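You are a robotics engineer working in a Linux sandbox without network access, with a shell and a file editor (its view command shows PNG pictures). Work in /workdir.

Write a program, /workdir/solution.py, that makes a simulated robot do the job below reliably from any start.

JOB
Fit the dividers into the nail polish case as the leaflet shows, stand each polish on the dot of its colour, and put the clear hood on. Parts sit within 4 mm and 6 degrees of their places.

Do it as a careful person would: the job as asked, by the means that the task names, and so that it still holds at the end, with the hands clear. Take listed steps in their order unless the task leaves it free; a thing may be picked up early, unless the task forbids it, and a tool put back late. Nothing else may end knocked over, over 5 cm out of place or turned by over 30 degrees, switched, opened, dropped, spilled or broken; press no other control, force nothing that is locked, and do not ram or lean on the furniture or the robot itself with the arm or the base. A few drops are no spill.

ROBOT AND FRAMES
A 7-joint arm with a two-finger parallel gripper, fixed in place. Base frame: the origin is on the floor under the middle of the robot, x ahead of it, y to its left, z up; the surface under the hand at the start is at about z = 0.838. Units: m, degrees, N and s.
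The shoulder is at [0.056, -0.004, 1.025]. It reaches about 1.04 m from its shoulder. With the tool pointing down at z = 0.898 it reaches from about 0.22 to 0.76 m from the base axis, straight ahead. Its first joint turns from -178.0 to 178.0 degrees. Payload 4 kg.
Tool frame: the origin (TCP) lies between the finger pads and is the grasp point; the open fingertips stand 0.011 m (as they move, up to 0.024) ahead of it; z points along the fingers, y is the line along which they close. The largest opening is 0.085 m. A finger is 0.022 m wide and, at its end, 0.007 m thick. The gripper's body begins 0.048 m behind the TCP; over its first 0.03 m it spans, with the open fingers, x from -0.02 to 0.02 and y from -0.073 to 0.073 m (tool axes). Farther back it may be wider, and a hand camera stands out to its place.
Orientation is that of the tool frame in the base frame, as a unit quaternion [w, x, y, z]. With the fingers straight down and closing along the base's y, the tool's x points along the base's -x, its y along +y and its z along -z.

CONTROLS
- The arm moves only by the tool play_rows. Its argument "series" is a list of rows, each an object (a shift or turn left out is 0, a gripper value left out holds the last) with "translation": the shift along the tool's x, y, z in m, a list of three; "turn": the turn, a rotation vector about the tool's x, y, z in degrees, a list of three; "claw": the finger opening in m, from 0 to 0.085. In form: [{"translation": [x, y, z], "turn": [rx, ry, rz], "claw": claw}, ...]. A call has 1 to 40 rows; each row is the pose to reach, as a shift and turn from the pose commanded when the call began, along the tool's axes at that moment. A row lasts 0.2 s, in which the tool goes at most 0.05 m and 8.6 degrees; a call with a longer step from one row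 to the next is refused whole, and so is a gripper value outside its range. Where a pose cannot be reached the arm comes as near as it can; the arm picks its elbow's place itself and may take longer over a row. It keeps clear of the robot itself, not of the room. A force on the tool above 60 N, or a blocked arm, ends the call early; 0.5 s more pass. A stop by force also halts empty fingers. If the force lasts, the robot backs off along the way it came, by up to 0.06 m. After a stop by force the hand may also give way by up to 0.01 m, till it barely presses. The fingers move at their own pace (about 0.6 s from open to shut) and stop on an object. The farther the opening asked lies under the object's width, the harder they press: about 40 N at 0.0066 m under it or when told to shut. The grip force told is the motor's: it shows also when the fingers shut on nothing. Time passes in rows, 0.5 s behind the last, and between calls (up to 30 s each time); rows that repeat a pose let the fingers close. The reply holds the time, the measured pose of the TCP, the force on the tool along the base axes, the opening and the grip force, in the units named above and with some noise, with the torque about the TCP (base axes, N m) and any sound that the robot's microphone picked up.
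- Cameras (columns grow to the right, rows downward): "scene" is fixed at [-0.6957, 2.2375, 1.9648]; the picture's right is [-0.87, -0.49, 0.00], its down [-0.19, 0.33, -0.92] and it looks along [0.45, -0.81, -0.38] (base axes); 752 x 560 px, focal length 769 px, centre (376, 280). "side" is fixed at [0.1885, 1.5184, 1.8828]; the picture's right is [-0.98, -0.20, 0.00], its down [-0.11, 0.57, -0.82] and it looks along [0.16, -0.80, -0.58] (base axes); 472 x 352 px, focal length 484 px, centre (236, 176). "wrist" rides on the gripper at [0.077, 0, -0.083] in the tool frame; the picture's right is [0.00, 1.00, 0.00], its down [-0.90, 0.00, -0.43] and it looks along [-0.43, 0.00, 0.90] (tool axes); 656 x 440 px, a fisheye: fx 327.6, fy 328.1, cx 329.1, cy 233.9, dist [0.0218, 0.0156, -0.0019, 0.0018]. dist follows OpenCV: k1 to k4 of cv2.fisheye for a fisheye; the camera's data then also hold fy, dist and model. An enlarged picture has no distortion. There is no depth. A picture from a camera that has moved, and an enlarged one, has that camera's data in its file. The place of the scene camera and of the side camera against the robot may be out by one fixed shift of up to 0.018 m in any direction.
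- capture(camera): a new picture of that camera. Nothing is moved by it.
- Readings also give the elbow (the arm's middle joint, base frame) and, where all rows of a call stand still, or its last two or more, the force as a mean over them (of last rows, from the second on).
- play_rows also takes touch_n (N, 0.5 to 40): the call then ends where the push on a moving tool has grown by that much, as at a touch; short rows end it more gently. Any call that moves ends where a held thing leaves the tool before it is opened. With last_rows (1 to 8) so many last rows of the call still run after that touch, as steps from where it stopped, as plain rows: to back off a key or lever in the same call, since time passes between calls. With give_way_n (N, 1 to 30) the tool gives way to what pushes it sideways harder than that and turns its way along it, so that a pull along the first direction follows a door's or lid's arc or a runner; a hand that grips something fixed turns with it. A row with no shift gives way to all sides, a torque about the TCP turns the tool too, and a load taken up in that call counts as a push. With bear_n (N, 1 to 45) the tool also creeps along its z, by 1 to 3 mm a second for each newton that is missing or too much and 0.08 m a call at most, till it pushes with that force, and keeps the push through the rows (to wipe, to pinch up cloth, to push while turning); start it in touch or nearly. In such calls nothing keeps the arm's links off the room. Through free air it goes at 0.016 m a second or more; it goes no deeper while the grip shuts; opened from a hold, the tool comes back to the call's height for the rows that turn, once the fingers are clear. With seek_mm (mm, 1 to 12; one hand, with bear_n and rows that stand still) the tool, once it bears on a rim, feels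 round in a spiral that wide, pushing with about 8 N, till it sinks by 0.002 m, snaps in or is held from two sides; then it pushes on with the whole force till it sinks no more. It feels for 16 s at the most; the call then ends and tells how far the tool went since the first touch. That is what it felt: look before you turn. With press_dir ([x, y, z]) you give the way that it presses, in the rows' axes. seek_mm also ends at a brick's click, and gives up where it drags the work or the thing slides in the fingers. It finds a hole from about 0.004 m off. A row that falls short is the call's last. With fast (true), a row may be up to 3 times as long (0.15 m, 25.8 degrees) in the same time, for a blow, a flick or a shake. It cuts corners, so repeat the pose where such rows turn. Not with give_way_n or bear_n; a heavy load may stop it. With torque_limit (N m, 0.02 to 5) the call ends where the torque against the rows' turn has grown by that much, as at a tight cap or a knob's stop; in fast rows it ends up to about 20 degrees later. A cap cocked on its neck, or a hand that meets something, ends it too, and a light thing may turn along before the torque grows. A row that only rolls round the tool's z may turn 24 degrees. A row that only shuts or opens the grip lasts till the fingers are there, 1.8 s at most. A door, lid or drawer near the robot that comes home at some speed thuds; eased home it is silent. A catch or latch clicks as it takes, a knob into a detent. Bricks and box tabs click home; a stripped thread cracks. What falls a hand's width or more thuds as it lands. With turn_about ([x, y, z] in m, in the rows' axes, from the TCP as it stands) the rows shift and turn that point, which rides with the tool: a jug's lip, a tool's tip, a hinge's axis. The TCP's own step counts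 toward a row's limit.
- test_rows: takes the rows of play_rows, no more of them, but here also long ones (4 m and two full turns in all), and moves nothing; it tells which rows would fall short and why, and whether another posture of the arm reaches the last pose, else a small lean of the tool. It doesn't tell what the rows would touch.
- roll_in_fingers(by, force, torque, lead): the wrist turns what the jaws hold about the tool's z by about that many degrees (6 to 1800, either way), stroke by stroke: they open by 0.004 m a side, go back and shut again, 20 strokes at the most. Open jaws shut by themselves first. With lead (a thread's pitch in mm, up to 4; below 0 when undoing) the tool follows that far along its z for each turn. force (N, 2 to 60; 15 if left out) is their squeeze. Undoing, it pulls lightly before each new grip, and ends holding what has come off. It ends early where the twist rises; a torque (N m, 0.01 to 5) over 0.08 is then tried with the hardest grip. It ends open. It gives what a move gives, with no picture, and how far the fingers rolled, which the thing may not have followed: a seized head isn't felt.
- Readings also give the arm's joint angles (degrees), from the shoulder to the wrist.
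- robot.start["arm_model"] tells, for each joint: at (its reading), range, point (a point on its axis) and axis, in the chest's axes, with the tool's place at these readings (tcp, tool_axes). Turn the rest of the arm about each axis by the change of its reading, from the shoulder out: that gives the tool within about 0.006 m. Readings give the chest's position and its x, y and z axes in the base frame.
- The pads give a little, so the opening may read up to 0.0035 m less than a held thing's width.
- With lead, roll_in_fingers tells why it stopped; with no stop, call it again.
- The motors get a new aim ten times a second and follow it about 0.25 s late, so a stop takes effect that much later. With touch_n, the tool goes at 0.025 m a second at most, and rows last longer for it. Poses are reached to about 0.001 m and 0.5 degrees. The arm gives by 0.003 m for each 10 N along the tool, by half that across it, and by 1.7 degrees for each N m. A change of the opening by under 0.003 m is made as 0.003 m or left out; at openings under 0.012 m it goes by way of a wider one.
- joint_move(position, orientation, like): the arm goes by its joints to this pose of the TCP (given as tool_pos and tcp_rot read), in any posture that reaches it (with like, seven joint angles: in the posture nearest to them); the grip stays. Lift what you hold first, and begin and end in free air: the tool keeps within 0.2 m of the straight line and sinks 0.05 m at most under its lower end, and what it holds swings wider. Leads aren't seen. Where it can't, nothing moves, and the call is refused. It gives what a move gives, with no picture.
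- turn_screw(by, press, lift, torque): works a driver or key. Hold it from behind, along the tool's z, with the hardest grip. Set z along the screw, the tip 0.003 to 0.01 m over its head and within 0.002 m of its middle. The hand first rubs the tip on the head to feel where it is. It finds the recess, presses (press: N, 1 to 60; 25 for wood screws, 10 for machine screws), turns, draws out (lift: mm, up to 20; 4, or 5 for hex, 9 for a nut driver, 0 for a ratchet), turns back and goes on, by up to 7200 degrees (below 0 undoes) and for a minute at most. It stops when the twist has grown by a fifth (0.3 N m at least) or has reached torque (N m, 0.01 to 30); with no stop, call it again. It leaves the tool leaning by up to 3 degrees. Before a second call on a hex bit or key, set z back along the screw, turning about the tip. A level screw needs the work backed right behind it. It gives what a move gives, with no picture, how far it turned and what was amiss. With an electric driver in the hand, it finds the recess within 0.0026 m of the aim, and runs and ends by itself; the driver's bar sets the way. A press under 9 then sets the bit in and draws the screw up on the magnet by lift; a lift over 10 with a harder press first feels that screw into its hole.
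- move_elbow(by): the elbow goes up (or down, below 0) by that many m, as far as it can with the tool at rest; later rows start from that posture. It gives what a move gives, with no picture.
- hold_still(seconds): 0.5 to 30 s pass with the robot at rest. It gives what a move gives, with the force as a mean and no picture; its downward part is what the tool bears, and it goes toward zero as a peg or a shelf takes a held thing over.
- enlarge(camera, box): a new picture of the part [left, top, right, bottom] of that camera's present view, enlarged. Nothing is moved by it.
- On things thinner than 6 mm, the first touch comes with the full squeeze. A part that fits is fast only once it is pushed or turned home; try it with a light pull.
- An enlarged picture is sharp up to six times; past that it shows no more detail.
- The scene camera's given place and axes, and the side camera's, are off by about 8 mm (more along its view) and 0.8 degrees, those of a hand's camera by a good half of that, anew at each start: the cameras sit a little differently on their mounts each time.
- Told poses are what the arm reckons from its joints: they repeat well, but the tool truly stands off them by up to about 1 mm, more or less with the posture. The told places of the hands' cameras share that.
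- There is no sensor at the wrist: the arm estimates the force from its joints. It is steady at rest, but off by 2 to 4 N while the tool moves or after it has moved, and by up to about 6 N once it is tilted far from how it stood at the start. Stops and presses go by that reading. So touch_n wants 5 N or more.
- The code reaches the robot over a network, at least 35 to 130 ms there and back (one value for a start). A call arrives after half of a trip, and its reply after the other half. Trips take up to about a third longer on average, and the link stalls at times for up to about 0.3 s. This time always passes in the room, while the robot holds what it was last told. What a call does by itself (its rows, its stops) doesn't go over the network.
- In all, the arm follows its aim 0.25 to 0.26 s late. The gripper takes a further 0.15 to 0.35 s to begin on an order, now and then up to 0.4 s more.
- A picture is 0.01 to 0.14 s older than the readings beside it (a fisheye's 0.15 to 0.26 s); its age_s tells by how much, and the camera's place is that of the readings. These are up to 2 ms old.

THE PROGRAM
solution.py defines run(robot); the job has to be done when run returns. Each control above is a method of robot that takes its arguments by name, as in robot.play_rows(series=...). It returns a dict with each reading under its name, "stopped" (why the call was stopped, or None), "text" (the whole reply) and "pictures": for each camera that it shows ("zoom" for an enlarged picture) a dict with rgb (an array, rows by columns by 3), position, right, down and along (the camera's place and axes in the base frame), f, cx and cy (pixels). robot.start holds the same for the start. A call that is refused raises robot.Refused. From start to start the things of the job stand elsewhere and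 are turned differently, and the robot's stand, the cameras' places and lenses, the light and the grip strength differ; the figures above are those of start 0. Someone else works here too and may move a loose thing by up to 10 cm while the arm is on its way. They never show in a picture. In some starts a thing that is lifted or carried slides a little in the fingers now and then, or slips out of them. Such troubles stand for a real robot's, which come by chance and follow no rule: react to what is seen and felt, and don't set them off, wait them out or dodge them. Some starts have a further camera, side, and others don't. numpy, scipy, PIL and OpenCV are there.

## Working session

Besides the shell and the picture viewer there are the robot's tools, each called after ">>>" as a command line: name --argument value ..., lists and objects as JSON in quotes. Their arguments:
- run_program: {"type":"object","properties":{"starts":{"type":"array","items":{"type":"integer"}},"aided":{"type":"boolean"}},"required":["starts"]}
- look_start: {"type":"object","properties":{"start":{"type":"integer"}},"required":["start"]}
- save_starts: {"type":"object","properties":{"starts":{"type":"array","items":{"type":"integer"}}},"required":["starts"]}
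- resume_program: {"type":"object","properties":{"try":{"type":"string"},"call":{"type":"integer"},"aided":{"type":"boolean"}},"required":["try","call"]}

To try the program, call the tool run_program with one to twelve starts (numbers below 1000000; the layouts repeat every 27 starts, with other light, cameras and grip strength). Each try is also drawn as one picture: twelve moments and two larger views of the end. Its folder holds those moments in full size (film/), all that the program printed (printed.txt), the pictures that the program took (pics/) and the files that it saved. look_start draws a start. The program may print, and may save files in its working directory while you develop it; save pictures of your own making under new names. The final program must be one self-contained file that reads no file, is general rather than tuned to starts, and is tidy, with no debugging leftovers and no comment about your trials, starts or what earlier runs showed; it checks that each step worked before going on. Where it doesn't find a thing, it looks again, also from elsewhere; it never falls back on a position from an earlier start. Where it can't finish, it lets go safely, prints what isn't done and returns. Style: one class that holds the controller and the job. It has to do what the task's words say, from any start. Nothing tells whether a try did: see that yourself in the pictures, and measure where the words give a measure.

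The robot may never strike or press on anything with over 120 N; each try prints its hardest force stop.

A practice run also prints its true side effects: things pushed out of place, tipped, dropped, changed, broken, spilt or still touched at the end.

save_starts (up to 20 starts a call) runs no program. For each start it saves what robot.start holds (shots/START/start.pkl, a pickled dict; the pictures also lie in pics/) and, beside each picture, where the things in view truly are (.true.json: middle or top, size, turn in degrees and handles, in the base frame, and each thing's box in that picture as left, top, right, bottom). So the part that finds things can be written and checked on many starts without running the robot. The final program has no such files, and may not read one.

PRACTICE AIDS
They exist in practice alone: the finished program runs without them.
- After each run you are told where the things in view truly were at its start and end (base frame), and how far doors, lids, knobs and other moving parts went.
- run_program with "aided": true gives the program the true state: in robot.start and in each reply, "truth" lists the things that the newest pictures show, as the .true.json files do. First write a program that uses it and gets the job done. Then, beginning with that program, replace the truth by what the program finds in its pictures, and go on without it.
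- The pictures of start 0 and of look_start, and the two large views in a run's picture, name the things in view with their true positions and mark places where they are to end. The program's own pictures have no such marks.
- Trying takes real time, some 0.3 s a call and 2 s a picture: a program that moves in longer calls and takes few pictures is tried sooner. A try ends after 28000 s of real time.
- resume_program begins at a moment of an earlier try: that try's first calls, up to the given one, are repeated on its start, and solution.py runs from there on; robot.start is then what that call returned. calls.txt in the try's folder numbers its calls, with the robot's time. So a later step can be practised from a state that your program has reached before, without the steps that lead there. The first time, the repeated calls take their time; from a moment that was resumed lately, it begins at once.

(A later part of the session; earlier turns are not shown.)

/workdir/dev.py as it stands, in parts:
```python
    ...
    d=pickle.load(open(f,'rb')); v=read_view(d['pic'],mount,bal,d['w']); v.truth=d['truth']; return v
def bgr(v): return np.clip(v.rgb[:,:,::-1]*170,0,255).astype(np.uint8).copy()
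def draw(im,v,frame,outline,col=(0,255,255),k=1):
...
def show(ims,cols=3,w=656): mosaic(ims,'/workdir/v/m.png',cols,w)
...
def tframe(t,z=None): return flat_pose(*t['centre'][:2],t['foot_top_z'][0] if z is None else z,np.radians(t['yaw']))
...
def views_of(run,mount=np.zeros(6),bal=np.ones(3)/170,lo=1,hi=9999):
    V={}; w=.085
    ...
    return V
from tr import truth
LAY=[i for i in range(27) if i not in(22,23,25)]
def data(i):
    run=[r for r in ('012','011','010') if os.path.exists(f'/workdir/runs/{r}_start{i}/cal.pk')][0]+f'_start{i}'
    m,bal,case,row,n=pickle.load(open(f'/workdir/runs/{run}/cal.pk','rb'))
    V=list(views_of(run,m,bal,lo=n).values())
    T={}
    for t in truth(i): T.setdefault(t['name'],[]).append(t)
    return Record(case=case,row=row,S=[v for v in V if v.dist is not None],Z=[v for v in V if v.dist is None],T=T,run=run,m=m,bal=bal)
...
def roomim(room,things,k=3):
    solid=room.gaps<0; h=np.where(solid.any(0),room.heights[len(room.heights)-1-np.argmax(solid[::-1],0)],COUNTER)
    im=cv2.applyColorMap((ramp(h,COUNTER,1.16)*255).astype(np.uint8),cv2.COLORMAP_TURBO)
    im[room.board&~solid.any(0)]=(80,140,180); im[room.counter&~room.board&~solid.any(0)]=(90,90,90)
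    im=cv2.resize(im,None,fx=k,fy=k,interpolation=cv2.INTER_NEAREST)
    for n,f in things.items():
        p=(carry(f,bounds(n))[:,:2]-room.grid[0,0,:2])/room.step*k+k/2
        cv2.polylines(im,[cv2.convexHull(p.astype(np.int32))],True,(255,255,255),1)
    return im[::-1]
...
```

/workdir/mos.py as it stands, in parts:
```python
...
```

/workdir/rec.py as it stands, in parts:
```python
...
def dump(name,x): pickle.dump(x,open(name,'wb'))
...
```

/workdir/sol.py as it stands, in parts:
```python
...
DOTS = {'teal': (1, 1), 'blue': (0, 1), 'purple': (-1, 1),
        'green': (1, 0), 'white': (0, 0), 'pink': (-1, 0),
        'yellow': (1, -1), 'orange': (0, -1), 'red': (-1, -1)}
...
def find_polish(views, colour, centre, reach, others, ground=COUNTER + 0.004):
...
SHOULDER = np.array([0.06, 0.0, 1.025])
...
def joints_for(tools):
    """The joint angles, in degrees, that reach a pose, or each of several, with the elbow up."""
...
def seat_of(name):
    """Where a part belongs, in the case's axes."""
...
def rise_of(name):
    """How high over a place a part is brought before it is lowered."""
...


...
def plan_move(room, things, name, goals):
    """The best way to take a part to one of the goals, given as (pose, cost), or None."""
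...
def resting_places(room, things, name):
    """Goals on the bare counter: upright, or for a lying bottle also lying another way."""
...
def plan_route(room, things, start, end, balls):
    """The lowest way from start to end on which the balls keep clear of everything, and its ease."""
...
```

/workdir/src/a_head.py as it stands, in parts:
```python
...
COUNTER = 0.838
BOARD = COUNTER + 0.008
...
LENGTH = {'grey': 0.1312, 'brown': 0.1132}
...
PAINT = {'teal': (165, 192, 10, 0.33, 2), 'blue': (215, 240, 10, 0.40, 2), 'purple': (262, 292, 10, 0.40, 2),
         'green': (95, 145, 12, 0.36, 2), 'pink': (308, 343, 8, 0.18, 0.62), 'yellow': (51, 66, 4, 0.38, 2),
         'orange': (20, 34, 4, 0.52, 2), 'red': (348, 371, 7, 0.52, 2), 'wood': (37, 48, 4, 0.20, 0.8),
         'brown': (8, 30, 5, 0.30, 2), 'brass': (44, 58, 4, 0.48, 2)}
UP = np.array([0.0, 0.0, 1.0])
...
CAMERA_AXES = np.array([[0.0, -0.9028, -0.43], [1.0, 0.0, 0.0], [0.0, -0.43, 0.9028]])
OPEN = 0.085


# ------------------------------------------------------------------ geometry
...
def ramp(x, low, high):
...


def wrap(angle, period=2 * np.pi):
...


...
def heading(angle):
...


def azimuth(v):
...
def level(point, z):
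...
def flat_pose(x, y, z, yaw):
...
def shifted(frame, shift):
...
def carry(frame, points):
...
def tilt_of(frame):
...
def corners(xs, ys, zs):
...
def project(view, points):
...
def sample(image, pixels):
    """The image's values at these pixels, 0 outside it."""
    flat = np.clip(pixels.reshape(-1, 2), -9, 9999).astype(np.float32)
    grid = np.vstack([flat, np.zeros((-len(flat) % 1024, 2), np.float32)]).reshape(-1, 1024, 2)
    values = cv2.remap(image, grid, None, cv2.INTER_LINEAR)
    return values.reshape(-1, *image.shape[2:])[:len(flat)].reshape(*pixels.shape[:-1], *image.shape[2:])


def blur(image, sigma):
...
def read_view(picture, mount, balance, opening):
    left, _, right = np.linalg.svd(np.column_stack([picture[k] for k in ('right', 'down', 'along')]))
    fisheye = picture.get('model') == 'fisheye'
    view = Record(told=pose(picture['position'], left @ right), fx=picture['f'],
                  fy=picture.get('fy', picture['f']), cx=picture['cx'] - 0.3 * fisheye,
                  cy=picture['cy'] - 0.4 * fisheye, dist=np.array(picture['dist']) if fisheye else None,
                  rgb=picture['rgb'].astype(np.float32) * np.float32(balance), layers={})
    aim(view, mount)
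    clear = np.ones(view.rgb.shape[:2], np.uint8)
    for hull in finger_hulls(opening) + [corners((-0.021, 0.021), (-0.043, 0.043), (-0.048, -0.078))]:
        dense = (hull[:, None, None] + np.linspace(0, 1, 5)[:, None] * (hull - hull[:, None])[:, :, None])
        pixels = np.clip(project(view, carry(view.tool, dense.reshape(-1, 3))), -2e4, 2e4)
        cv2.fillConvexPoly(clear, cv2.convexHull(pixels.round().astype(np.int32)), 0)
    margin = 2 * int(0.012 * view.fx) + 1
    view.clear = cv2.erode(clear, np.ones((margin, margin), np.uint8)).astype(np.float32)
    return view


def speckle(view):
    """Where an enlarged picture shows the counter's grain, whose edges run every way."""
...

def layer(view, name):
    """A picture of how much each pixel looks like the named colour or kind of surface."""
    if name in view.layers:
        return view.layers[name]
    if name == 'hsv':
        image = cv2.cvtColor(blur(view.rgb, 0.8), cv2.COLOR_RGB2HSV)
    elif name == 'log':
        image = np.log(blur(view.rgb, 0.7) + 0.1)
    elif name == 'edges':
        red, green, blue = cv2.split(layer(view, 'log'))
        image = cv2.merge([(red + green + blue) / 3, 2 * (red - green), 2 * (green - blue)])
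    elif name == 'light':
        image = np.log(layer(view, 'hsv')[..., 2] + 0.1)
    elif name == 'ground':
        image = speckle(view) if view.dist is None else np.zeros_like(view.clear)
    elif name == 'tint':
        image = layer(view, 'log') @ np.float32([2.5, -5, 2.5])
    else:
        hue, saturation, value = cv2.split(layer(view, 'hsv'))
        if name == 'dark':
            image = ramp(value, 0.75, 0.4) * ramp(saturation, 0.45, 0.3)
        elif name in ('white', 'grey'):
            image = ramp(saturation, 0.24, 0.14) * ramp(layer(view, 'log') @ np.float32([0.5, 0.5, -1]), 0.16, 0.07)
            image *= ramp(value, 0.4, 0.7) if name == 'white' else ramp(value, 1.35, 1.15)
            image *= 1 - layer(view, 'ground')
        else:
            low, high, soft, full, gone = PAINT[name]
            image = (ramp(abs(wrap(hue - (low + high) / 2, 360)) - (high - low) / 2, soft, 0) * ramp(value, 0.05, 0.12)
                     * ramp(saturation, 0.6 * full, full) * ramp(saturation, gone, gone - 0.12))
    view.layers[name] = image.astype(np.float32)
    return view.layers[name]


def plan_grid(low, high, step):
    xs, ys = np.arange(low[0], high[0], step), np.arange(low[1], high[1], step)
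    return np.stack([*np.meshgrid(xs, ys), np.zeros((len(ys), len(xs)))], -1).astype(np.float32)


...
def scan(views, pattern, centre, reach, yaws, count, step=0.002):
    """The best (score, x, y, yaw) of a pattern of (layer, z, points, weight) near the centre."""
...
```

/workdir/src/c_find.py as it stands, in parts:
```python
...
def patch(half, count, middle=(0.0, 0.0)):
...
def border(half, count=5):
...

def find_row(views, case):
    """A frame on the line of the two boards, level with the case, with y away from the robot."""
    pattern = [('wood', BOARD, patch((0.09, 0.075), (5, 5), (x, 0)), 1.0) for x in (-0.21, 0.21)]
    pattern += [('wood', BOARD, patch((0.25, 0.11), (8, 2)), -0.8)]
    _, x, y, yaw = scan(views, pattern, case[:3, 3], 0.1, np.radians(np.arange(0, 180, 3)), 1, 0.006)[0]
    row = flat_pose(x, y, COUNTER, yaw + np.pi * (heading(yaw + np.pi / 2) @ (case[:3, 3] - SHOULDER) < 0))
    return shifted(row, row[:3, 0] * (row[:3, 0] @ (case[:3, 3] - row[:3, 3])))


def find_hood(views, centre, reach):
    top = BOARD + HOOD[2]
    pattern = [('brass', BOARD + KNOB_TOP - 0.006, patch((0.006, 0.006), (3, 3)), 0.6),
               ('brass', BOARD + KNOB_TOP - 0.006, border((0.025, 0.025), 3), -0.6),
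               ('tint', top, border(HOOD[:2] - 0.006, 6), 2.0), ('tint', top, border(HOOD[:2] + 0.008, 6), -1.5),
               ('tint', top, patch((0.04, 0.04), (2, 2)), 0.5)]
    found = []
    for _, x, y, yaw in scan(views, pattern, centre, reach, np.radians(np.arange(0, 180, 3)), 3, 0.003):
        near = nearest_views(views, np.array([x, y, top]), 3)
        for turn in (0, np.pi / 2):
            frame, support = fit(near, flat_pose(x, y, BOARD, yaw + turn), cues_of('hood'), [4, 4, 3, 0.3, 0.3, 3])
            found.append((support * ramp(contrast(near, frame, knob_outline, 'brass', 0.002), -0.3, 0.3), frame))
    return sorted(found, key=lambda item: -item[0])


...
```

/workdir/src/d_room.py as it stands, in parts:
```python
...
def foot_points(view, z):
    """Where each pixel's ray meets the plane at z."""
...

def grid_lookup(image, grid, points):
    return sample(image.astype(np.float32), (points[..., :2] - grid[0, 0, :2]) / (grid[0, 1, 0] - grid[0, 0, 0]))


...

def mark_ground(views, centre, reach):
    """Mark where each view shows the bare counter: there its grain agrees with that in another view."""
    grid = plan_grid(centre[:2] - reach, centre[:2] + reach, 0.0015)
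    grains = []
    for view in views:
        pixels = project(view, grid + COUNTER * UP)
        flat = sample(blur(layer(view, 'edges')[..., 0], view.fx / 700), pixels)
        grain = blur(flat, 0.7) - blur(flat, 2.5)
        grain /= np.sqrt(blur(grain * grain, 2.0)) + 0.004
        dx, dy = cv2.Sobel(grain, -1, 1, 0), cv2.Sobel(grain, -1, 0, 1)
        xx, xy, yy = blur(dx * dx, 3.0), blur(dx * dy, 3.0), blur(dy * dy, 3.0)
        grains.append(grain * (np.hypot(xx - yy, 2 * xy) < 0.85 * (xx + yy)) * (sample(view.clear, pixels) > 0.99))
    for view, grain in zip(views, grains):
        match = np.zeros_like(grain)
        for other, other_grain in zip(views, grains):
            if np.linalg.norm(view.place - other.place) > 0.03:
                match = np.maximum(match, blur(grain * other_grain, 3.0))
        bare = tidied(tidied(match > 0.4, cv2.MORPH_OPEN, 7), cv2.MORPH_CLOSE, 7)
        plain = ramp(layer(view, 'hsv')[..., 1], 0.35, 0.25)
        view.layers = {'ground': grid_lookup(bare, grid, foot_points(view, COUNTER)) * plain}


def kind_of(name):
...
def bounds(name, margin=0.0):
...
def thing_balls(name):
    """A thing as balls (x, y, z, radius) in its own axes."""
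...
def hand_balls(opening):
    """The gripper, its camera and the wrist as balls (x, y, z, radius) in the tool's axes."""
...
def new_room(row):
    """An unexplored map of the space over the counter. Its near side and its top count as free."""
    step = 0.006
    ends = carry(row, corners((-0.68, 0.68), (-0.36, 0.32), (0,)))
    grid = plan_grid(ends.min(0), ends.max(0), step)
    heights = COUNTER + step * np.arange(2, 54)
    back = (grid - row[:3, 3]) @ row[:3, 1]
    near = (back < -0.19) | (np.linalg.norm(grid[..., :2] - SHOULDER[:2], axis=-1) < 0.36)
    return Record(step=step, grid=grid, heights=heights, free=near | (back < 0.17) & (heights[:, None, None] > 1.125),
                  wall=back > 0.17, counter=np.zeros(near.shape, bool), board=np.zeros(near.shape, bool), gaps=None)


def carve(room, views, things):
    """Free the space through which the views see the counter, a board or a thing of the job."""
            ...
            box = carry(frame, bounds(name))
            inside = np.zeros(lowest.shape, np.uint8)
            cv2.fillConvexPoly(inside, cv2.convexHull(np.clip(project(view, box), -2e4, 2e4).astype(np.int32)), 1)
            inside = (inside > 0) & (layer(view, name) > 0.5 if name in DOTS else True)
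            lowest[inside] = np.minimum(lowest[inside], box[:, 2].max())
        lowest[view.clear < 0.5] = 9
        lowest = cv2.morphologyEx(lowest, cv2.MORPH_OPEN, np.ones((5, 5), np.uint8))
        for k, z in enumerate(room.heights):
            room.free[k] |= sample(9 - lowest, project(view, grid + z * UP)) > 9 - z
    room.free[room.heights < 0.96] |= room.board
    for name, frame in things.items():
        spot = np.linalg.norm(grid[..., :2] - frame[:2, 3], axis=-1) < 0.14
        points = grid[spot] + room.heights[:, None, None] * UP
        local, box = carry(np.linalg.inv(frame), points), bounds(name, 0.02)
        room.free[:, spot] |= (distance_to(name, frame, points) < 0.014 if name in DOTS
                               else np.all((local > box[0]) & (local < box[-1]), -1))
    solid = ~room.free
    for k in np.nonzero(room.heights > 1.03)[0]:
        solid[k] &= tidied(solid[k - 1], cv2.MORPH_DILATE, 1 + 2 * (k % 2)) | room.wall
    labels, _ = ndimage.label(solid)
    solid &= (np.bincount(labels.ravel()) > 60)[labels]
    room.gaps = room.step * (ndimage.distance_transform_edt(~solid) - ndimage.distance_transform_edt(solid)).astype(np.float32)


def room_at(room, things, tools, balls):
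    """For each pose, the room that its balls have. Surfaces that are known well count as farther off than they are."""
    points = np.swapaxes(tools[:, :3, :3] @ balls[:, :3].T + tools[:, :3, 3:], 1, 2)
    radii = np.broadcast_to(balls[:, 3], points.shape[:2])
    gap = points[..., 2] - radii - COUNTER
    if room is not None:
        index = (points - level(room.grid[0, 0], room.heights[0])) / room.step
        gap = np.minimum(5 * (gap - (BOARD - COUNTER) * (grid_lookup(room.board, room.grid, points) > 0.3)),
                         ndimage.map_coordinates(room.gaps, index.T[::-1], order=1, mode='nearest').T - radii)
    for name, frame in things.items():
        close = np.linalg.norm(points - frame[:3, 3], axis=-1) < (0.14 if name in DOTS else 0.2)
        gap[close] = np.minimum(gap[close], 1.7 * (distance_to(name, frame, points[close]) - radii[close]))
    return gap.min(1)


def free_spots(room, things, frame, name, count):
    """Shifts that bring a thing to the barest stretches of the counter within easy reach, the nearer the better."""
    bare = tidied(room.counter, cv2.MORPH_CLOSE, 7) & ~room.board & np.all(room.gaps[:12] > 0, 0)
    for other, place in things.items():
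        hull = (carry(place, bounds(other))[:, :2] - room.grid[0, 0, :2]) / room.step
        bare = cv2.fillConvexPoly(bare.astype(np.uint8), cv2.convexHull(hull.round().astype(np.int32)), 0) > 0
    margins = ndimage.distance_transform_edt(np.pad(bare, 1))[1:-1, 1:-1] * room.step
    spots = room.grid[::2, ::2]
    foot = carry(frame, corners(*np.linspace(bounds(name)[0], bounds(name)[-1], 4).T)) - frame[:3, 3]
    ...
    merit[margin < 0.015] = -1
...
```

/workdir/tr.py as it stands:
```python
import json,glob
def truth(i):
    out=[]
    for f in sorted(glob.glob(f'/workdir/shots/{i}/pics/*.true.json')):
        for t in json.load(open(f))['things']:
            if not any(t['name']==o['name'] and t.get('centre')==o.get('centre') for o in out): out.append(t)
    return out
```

```bash
cd /workdir && python3 - <<'EOF'
def sub(f,a,b):
    s=open(f).read(); assert s.count(a)==1,(f,a,s.count(a)); open(f,'w').write(s.replace(a,b))
f='src/a_head.py'
sub(f,'''                  rgb=picture['rgb'].astype(np.float32) * np.float32(balance), layers={})''','''                  rgb=picture['rgb'], balance=np.float32(balance), ground=None, token=object())''')
sub(f,'''    view.clear = cv2.erode(clear, np.ones((margin, margin), np.uint8)).astype(np.float32)''','''    view.clear = cv2.erode(clear, np.ones((margin, margin), np.uint8))''')
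sub(f,'''    values = cv2.remap(image, grid, None, cv2.INTER_LINEAR)''','''    values = cv2.remap(np.asarray(image, np.float32), grid, None, cv2.INTER_LINEAR)''')
sub(f,'''    if name in view.layers:
        return view.layers[name]
    if name == 'hsv':
        image = cv2.cvtColor(blur(view.rgb, 0.8), cv2.COLOR_RGB2HSV)
    elif name == 'log':
        image = np.log(blur(view.rgb, 0.7) + 0.1)''','''    if (view.token, name) in RECENT_LAYERS:
        image = RECENT_LAYERS.pop((view.token, name))
    elif name == 'hsv':
        image = cv2.cvtColor(blur(view.rgb * view.balance, 0.8), cv2.COLOR_RGB2HSV)
    elif name == 'log':
        image = np.log(blur(view.rgb * view.balance, 0.7) + 0.1)''')
sub(f,'''        image = speckle(view) if view.dist is None else np.zeros_like(view.clear)''','''        image = speckle(view) if view.dist is None else 0 * view.clear if view.ground is None else view.ground''')
sub(f,'''    view.layers[name] = image.astype(np.float32)
    return view.layers[name]''','''    RECENT_LAYERS[view.token, name] = image = np.asarray(image, np.float32)
    while sum(kept.nbytes for kept in RECENT_LAYERS.values()) > 45e6:
        del RECENT_LAYERS[next(iter(RECENT_LAYERS))]
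    return image''')
sub(f,'''OPEN = 0.085
''','''OPEN = 0.085
RECENT_LAYERS = {}
''')
f='src/d_room.py'
sub(f,'''def grid_lookup(image, grid, points):
    return sample(image.astype(np.float32), (points[..., :2] - grid[0, 0, :2]) / (grid[0, 1, 0] - grid[0, 0, 0]))
''','''def counter_grid(row, step):
    return carry(row, plan_grid((-0.66, -0.36), (0.66, 0.3), step)).astype(np.float32) * np.float32([1, 1, 0])


def grid_index(grid, points):
    steps = (np.array([grid[0, -1], grid[-1, 0]]) - grid[0, 0]) / (np.array(grid.shape[1::-1])[:, None] - 1)
    return (points[..., :2] - grid[0, 0, :2]) @ np.linalg.inv(steps[:, :2])


def grid_lookup(image, grid, points):
    return sample(image, grid_index(grid, points))
''')
sub(f,"def mark_ground(views, centre, reach):","def mark_ground(views, row):")
sub(f,"    grid = plan_grid(centre[:2] - reach, centre[:2] + reach, 0.0015)\n","    grid = counter_grid(row, 0.0015)\n")
sub(f,"        view.layers = {'ground': grid_lookup(bare, grid, foot_points(view, COUNTER)) * plain}","        view.ground, view.token = grid_lookup(bare, grid, foot_points(view, COUNTER)) * plain > 0.5, object()")
sub(f,'''    ends = carry(row, corners((-0.68, 0.68), (-0.36, 0.32), (0,)))
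    grid = plan_grid(ends.min(0), ends.max(0), step)
''','''    grid = counter_grid(row, step)
''')
sub(f,"        index = (points - level(room.grid[0, 0], room.heights[0])) / room.step\n","        index = [(points[..., 2] - room.heights[0]) / room.step, *np.moveaxis(grid_index(room.grid, points), -1, 0)[::-1]]\n")
sub(f,"ndimage.map_coordinates(room.gaps, index.T[::-1], order=1, mode='nearest').T - radii","ndimage.map_coordinates(room.gaps, index, order=1, mode='nearest') - radii")
sub(f,"        hull = (carry(place, bounds(other))[:, :2] - room.grid[0, 0, :2]) / room.step\n","        hull = grid_index(room.grid, carry(place, bounds(other)))\n")
sub(f,"            room.free[k] |= sample(9 - lowest, project(view, grid + z * UP)) > 9 - z","            room.free[k] |= sample(9 - lowest, project(view, grid + z * UP)) > 9 - z")
f='src/c_find.py'
s=open(f).read()
a=s.index('def find_row'); b=s.index('def find_hood')
s=s[:a]+'''def find_row(views, case):
    """A frame on the middle line of the polishes' board, level with the case, with y away from the robot."""
    pattern = [('wood', BOARD, border((0.135, 0.075), 7), 1.0), ('wood', BOARD, patch((0.1, 0.04), (5, 3)), 1.0),
               ('wood', BOARD, border((0.155, 0.095), 7), -1.0)]
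    _, x, y, yaw = scan(views, pattern, case[:3, 3], 0.4, np.radians(np.arange(0, 180, 3)), 1, 0.006)[0]
    row = flat_pose(x, y, COUNTER, yaw + np.pi * (heading(yaw + np.pi / 2) @ (case[:3, 3] - SHOULDER) < 0))
    return shifted(row, row[:3, 0] * (row[:3, 0] @ (case[:3, 3] - row[:3, 3])))


'''+s[b:]
open(f,'w').write(s)
f='dev.py'
sub(f,"def bgr(v): return np.clip(v.rgb[:,:,::-1]*170,0,255)","def bgr(v): return np.clip((v.rgb*v.balance)[:,:,::-1]*170,0,255)")
sub(f,"LAY=[i for i in range(27) if i not in(22,23,25)]","LAY=list(range(27))")
sub(f,"for r in ('012','011','010') if os.path.exists(f'/workdir/runs/{r}_start{i}/cal.pk')]","for r in ('013','012','011','010') if os.path.exists(f'/workdir/runs/{r}_start{i}/cal.pk') and (r,i)!=('013',6)]")
sub(f,"p=(carry(f,bounds(n))[:,:2]-room.grid[0,0,:2])/room.step*k+k/2","p=grid_index(room.grid,carry(f,bounds(n)))*k+k/2")
EOF
python3 - <<'EOF'
import sys; sys.path.insert(0,'/workdir')
from dev import *
for i in LAY:
    d=data(i); v=views_of(d.run,d.m,d.bal); 
    n0=pickle.load(open(f'/workdir/runs/{d.run}/cal.pk','rb'))[4]
    view=[x for n,x in v.items() if x.dist is not None and n<n0][-1]
    s='%2d'%i
    for V in ([view],d.S):
        row=find_row(V,d.case); p=carry(np.linalg.inv(row),d.case[:3,3])
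        s+=' | yaw %.0f case y %.3f'%(np.degrees(azimuth(row[:3,0])),p[1])
    print(s)
EOF
```

```text
 0 | yaw -90 case y -0.020 | yaw -90 case y -0.020
 1 | yaw -48 case y -0.035 | yaw -48 case y -0.035
 2 | yaw -45 case y -0.020 | yaw -45 case y -0.020
 3 | yaw -45 case y -0.037 | yaw -45 case y -0.037
 4 | yaw -45 case y -0.045 | yaw -45 case y -0.045
 5 | yaw -90 case y -0.002 | yaw -90 case y -0.002
 6 | yaw -48 case y -0.015 | yaw -48 case y -0.015
 7 | yaw -90 case y -0.008 | yaw -90 case y -0.014
 8 | yaw -90 case y -0.020 | yaw -90 case y -0.020
 9 | yaw -87 case y -0.069 | yaw -87 case y -0.069
10 | yaw -48 case y 0.010 | yaw -45 case y -0.003
11 | yaw -45 case y -0.003 | yaw -45 case y -0.003
12 | yaw -90 case y -0.026 | yaw -90 case y -0.026
13 | yaw -84 case y -0.069 | yaw -84 case y -0.076
14 | yaw -48 case y -0.021 | yaw -48 case y -0.021
15 | yaw -90 case y -0.008 | yaw -90 case y -0.002
16 | yaw -39 case y -0.029 | yaw -39 case y -0.029
17 | yaw -54 case y 0.034 | yaw -54 case y 0.034
18 | yaw -90 case y -0.062 | yaw -90 case y -0.062
19 | yaw -45 case y -0.020 | yaw -42 case y -0.033
20 | yaw -45 case y -0.007 | yaw -45 case y -0.007
21 | yaw -45 case y -0.045 | yaw -45 case y -0.049
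22 | yaw -87 case y 0.009 | yaw -87 case y 0.009
23 | yaw -45 case y -0.024 | yaw -45 case y -0.024
24 | yaw -42 case y -0.046 | yaw -48 case y -0.015
25 | yaw -90 case y -0.014 | yaw -90 case y -0.014
26 | yaw -90 case y -0.002 | yaw -90 case y -0.002
```

```bash
cd /workdir && cat > t11.py <<'EOF'
from dev import *
import resource
def true_things(d):
    th={'case':d.case,'hood':tframe(d.T['clear hood'][0])}
    for k,n in (('grey','long grey divider'),('brown','short brown divider')):
        for j,t in enumerate(sorted(d.T[n],key=lambda t:np.linalg.norm(np.array(t['centre'])-d.case[:3,3]))): th[k+' %d'%(j+1)]=tframe(t)
    return th
def prep(i):
    d=data(i); S=d.S; c=d.case[:3,3]; row=find_row(S,d.case); t0=time.time(); mark_ground(S,row); t1=time.time(); 
    if os.path.exists(f'/workdir/v/room{i}.pk'): th=pickle.load(open(f'/workdir/v/room{i}.pk','rb'))[1]
    else:
        th=true_things(d)
        for col in DOTS:
            t=d.T.get(col+' nail polish'); r=find_polish(S,col,c,.6,th)
            if t: r=[x for x in r if np.linalg.norm(x[1][:3,3]+.036*x[1][:3,2]-t[0]['centre'])<.01]
            if r: th[col]=r[0][1]
    t2=time.time(); room=new_room(row); carve(room,S,th)
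    print(i,len(S),len(th),'t %.1f %.1f %.1f'%(t1-t0,t2-t1,time.time()-t2),resource.getrusage(0).ru_maxrss//1000,flush=True)
    pickle.dump((room,th,row),open(f'/workdir/v/room{i}.pk','wb'))
    return roomim(room,th,3)
if __name__=='__main__':
    from multiprocessing import Pool
    cv2.setNumThreads(1)
    L=[int(a) for a in sys.argv[1:]]
    ims=Pool(2).map(prep,L)
    show([np.ascontiguousarray(i) for i in ims[:10]],3,660)
EOF
time python3 t11.py 3 5 8 10 15 22 23 24 25
```

```text
8 14 15 t 1.7 0.0 3.5 259
3 14 15 t 1.8 44.2 3.5 265
5 14 15 t 1.7 0.0 3.1 265
10 14 15 t 2.0 45.2 2.8 263
23 14 15 t 1.7 39.9 3.5 263
15 14 15 t 1.5 43.8 2.8 265
24 14 15 t 1.5 0.0 3.0 263
22 14 15 t 1.5 33.1 3.5 271
25 14 15 t 2.0 40.4 2.9 271
real	2m32.557s
user	4m56.654s
sys	0m1.118s
```

View /workdir/v/m.png

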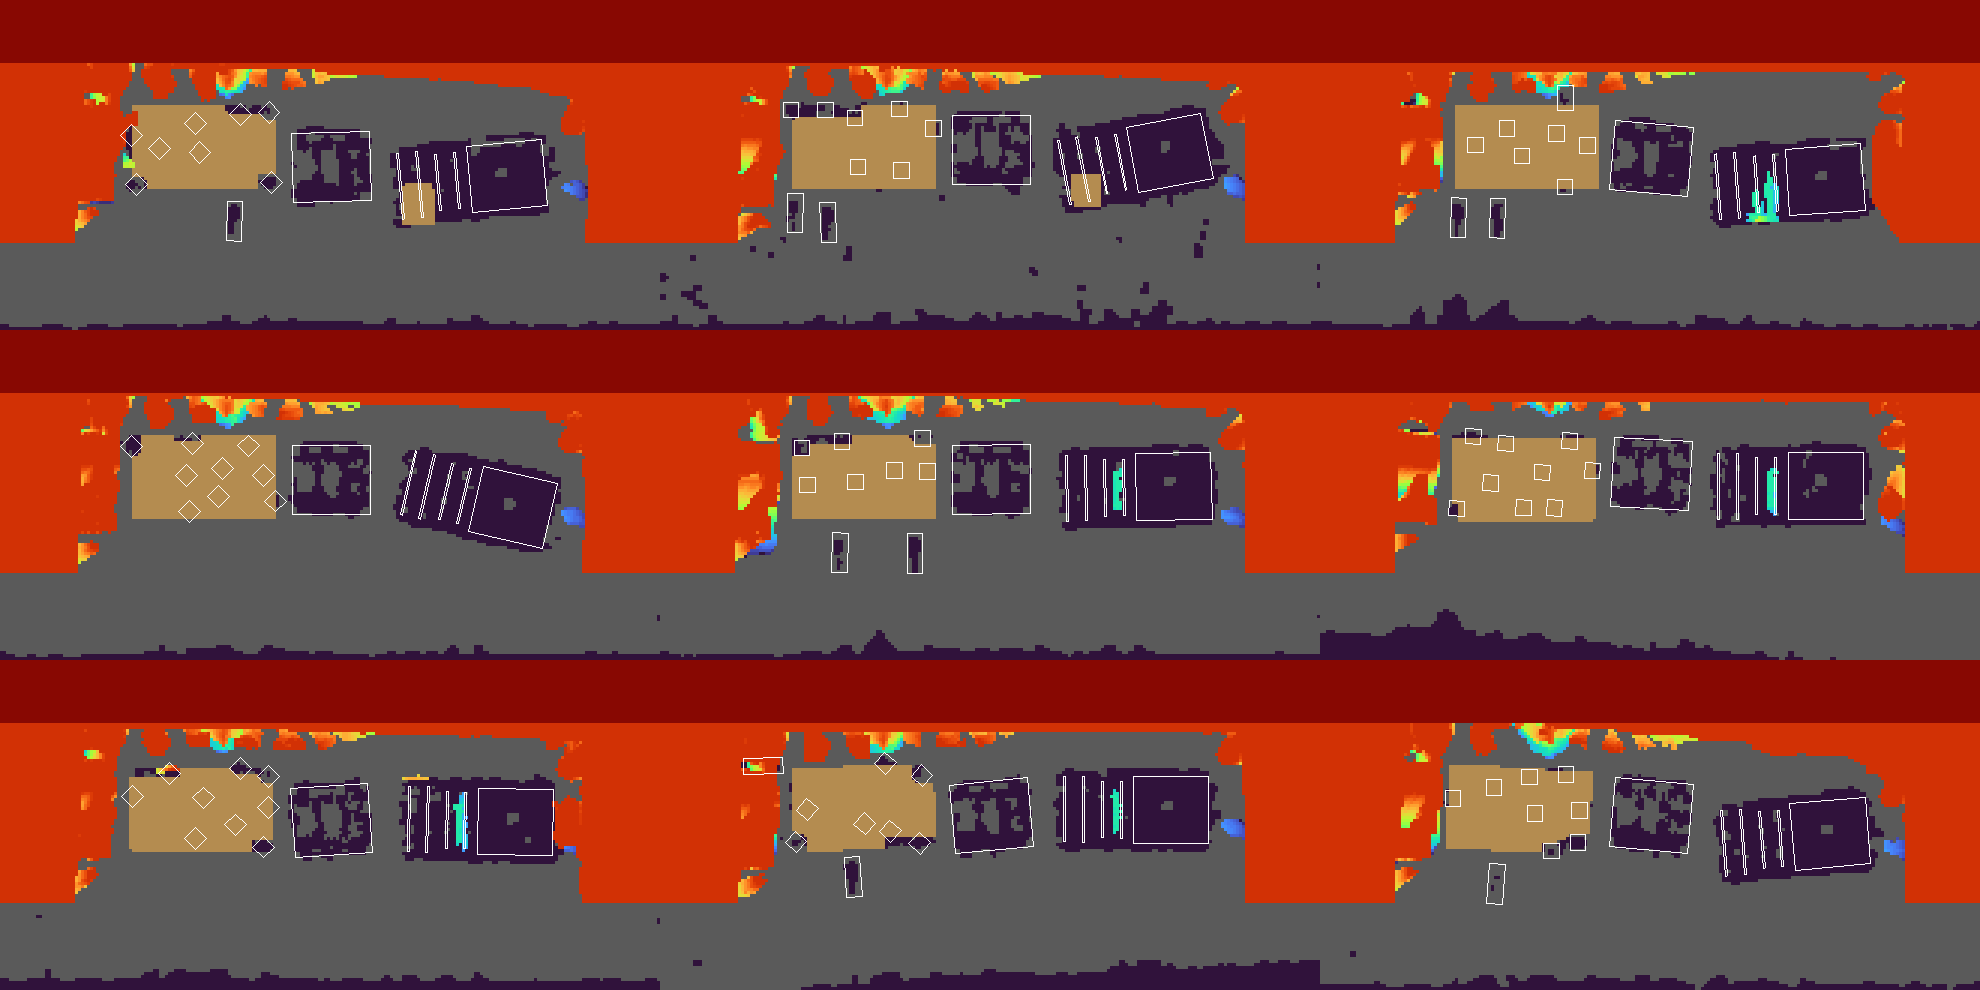

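```bash
cd /workdir && python3 - <<'EOF'
def sub(f,a,b):
    s=open(f).read(); assert s.count(a)==1,(f,a,s.count(a)); open(f,'w').write(s.replace(a,b))
f='src/a_head.py'
s=open(f).read()
a=s.index('def layer(view, name):'); b=s.index('def plan_grid')
s=s[:a]+'''def hsv_of(view):
    return cv2.split(cv2.cvtColor(blur(view.rgb * view.balance, 0.8), cv2.COLOR_RGB2HSV))


def log_of(view):
    return np.log(blur(view.rgb * view.balance, 0.7) + 0.1)


def draw_layer(view, name):
    if name == 'edges':
        red, green, blue = cv2.split(log_of(view))
        return cv2.merge([(red + green + blue) / 3, 2 * (red - green), 2 * (green - blue)])
    if name == 'tint':
        return log_of(view) @ np.float32([2.5, -5, 2.5])
    if name == 'ground':
        return speckle(view) if view.dist is None else view.ground
    hue, saturation, value = hsv_of(view)
    if name == 'light':
        return np.log(value + 0.1)
    if name == 'dark':
        return ramp(value, 0.75, 0.4) * ramp(saturation, 0.45, 0.3)
    if name in ('white', 'grey'):
        return (ramp(saturation, 0.24, 0.14) * ramp(log_of(view) @ np.float32([0.5, 0.5, -1]), 0.16, 0.07)
                * (ramp(value, 0.4, 0.7) if name == 'white' else ramp(value, 1.35, 1.15)) * (1 - layer(view, 'ground')))
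    low, high, soft, full, gone = PAINT[name]
    return (ramp(abs(wrap(hue - (low + high) / 2, 360)) - (high - low) / 2, soft, 0) * ramp(value, 0.05, 0.12)
            * ramp(saturation, 0.6 * full, full) * ramp(saturation, gone, gone - 0.12))


def layer(view, name):
    """A picture of how much each pixel looks like the named colour or kind of surface."""
    key = view.token, name
    image = RECENT_LAYERS.pop(key) if key in RECENT_LAYERS else np.asarray(draw_layer(view, name), np.float32)
    RECENT_LAYERS[key] = image
    while sum(kept.nbytes for kept in RECENT_LAYERS.values()) > 55e6:
        del RECENT_LAYERS[next(iter(RECENT_LAYERS))]
    return image


'''+s[b:]
s=s.replace("balance=np.float32(balance), ground=None, token=object())","balance=np.float32(balance), token=object(),\n                  ground=np.zeros(picture['rgb'].shape[:2], bool))")
open(f,'w').write(s)
f='src/d_room.py'
sub(f,"ramp(layer(view, 'hsv')[..., 1], 0.35, 0.25)","ramp(hsv_of(view)[1], 0.35, 0.25)")
sub(f,'''                               else np.all((local > box[0]) & (local < box[-1]), -1))''','''                               else np.all((local > box[0]) & (local < box[-1] + UP), -1))''')
EOF
cat > t12.py <<'EOF'
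from dev import *
STEPS=['grey 1','grey 2','brown 1','brown 2',*DOTS,'hood']
def desc(p,name):
    t=p.start@p.grasp.tool; g=p.goal@p.grasp.tool
    ti=lambda t:np.degrees(np.arccos(-t[2,2]))
    return 'm%.1f e%.2f w%d lean %d>%d q7 %d>%d'%(p.merit,p.ease,p.grasp.width*1e3,ti(t),ti(g),joints_for(t)[6],joints_for(g)[6])
def one(i):
    room,th,row=pickle.load(open(f'/workdir/v/room{i}.pk','rb')); out='== %d'%i; tool=None
    def move(name,p,tag):
        nonlocal tool,out
        r=rise_of(name); a=shifted(p.start@p.grasp.tool,r*UP); b=shifted(p.goal@p.grasp.tool,r*UP)
        e1=plan_route(room,th,tool,a,hand_balls(.06)) if tool is not None else (9,[a])
        del th[name]; tb=thing_balls(name); tb[:,:3]=carry(np.linalg.inv(p.grasp.tool),tb[:,:3])
        e2=plan_route(room,th,a,b,np.vstack([hand_balls(p.grasp.width),tb])); th[name]=p.goal; tool=b
        lean=np.degrees(np.arccos(-min(a[2,2],b[2,2],key=abs)))
        if VERB or tag!='seat' or p.ease<1 or min(e1[0],e2[0])<1 or lean>16:
            out+='\n  %s %s %s route %.1f/%d %.1f/%d up%d'%(name,tag,desc(p,name),e1[0],len(e1[1]),e2[0],len(e2[1]),1e3*(max(x[2,3] for x in e2[1])-max(a[2,3],b[2,3])))
    t0=time.time()
    for name in STEPS:
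        for k in range(4):
            goals=[(th['case']@seat_of(name),0.)]
            p=plan_move(room,th,name,goals)
            if name in DOTS and (p is None or p.merit<19):
                p=plan_move(room,th,name,goals+resting_places(room,th,name))
            if p is None:
                if kind_of(name) in LENGTH:
                    q=plan_move(room,th,'hood',resting_places(room,th,'hood'))
                    if q: move('hood',q,'aside %s'%carry(np.linalg.inv(row),q.goal[:3,3]).round(2)[:2]); continue
                out+='\n  %s NO PLAN'%name; break
            move(name,p,'seat' if p.index==0 else 'aside' if tilt_of(p.goal)<10 else 'relay')
            if p.index==0: break
    return out+' t%.0f'%(time.time()-t0)
VERB=0
if __name__=='__main__':
    from multiprocessing import Pool
    cv2.setNumThreads(1)
    for s in Pool(2).imap(one,[int(a) for a in sys.argv[1:]]): print(s,flush=True)
EOF
time python3 t11.py 3 5 8 10 15 22 23 24 25 >/dev/null; time python3 t12.py 3 5 8 15 23 24
```

```text
== 3
  grey 1 seat m21.5 e1.00 w4 lean 0>0 q7 10>82 route 9.0/1 1.6/15 up0
  grey 2 seat m21.5 e1.00 w4 lean 0>0 q7 14>81 route 3.1/15 1.6/15 up0
  brown 1 seat m21.9 e1.00 w4 lean 0>0 q7 19>-5 route 1.7/15 1.7/7 up0
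  hood aside [ 0.35 -0.25] m19.0 e0.96 w24 lean 0>0 q7 -12>0 route 1.7/11 1.7/7 up0
  brown 2 seat m21.9 e1.00 w4 lean 0>0 q7 22>-10 route 3.2/9 1.7/9 up0
  purple seat m21.2 e1.02 w16 lean 25>25 q7 12>7 route 1.1/17 1.1/10 up0
  pink seat m19.5 e0.99 w16 lean 35>35 q7 -104>52 route 0.9/19 1.4/35 up0
  yellow seat m17.2 e0.93 w16 lean 30>59 q7 -107>-20 route 2.5/19 1.3/36 up0
  orange seat m21.2 e1.02 w16 lean 24>25 q7 24>17 route 1.1/31 1.3/11 up0
  hood seat m21.0 e0.96 w24 lean 0>0 q7 29>-22 route 3.8/14 1.1/14 up27 t26
== 5
  grey 1 seat m21.5 e1.00 w4 lean 0>0 q7 23>84 route 9.0/1 1.5/14 up0
  grey 2 seat m21.4 e1.00 w4 lean 0>0 q7 27>83 route 1.4/14 1.6/14 up0
  brown 1 seat m21.8 e1.00 w4 lean 0>0 q7 31>-3 route 1.7/14 1.1/8 up0
  hood aside [ 0.34 -0.22] m18.9 e0.96 w24 lean 0>0 q7 -1>11 route 1.2/12 1.2/8 up0
  brown 2 seat m21.8 e1.00 w4 lean 0>0 q7 35>-8 route 3.2/9 1.1/9 up0
  teal seat m20.4 e1.02 w16 lean 25>25 q7 109>-55 route 1.1/28 1.9/44 up0
  blue seat m17.1 e0.95 w16 lean 45>45 q7 48>-124 route 1.4/42 1.2/33 up0
  pink seat m19.6 e1.01 w16 lean 30>29 q7 -138>52 route 1.1/23 1.8/38 up0
  yellow seat m16.7 e0.93 w16 lean 35>54 q7 -122>-25 route 2.2/18 1.5/26 up0
  hood seat m20.9 e0.96 w24 lean 0>0 q7 26>-35 route 2.0/13 1.1/14 up27 t26
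== 8
  grey 1 seat m21.4 e1.00 w4 lean 0>0 q7 29>-84 route 9.0/1 1.6/17 up0
  grey 2 seat m21.4 e1.00 w4 lean 0>0 q7 33>-84 route 2.6/17 1.6/17 up0
  brown 1 seat m21.8 e1.00 w4 lean 0>0 q7 36>7 route 1.7/17 1.7/7 up0
  hood aside [ 0.35 -0.25] m18.3 e0.94 w24 lean 10>10 q7 -15>0 route 1.1/11 1.4/7 up0
  brown 2 seat m21.8 e1.00 w4 lean 0>0 q7 39>2 route 2.4/11 1.7/9 up0
  teal aside m11.8 e0.63 w29 lean 31>40 q7 -107>6 route 1.1/22 1.1/25 up0
  green seat m17.8 e0.97 w16 lean 45>45 q7 28>123 route 1.5/35 1.7/37 up0
  red seat m17.1 e0.92 w16 lean 25>65 q7 -91>16 route 3.2/11 2.0/25 up0
  hood seat m21.0 e0.96 w24 lean 0>0 q7 30>-24 route 2.5/26 1.1/14 up28 t36
== 15
  grey 1 seat m21.4 e1.00 w4 lean 0>0 q7 18>-89 route 9.0/1 1.6/15 up0
  grey 2 seat m21.4 e1.00 w4 lean 0>0 q7 22>-89 route 2.1/15 1.6/15 up0
  brown 1 seat m21.9 e1.00 w4 lean 0>0 q7 26>2 route 1.7/15 1.7/8 up0
  hood aside [ 0.4  -0.23] m18.9 e0.96 w24 lean 0>0 q7 -6>12 route 1.1/12 1.1/8 up0
  brown 2 seat m21.9 e1.00 w4 lean 0>0 q7 30>-2 route 1.2/9 1.3/10 up0
  blue seat m17.4 e0.95 w16 lean 40>50 q7 36>-130 route 1.7/38 1.9/37 up0
  yellow seat m14.7 e0.91 w16 lean 15>75 q7 126>153 route 1.1/28 2.0/22 up0
  hood seat m21.0 e0.96 w24 lean 0>0 q7 27>-29 route 1.8/15 1.1/15 up28 t30
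== 23
  grey 1 seat m21.5 e1.00 w4 lean 0>0 q7 19>-79 route 9.0/1 1.6/15 up0
  grey 2 seat m21.5 e1.00 w4 lean 0>0 q7 23>-78 route 2.6/15 1.6/15 up0
  brown 1 seat m21.9 e1.00 w4 lean 0>0 q7 26>12 route 1.7/15 1.7/8 up0
  hood aside [ 0.37 -0.24] m17.1 e0.92 w24 lean 19>19 q7 -12>7 route 2.0/11 1.3/8 up0
  brown 2 seat m21.9 e1.00 w4 lean 0>0 q7 29>8 route 2.7/10 1.7/10 up0
  white seat m19.4 e1.01 w16 lean 29>29 q7 -144>-59 route 1.1/32 1.3/17 up0
  pink seat m18.8 e0.98 w16 lean 40>40 q7 -95>-57 route 1.1/11 2.4/11 up0
  hood seat m21.0 e0.96 w24 lean 0>0 q7 19>-19 route 2.2/14 1.0/16 up0 t21
== 24
  grey 1 seat m21.4 e1.00 w4 lean 0>0 q7 7>87 route 9.0/1 1.6/16 up0
  grey 2 seat m21.4 e1.00 w4 lean 0>0 q7 11>87 route 1.9/16 1.6/16 up0
  brown 1 seat m21.9 e1.00 w4 lean 0>0 q7 15>0 route 1.7/16 1.7/7 up0
  hood aside [ 0.36 -0.19] m19.0 e0.96 w24 lean 0>0 q7 -1>9 route 1.4/11 1.5/7 up0
  brown 2 seat m21.9 e1.00 w4 lean 0>0 q7 19>-4 route 2.8/8 1.6/10 up0
  blue NO PLAN
  purple seat m21.4 e1.00 w16 lean 15>14 q7 -91>45 route 1.1/19 2.1/22 up0
  yellow seat m17.1 e0.92 w16 lean 25>65 q7 -84>14 route 1.6/10 1.2/25 up0
  orange seat m19.8 e1.02 w16 lean 24>25 q7 144>60 route 1.1/11 1.1/15 up0
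  hood seat m21.0 e0.96 w24 lean 0>0 q7 24>-17 route 3.1/13 1.1/14 up28 t25
real	0m25.021s
user	0m43.339s
sys	0m0.830s

real	1m27.348s
user	2m44.463s
sys	0m0.389s
```

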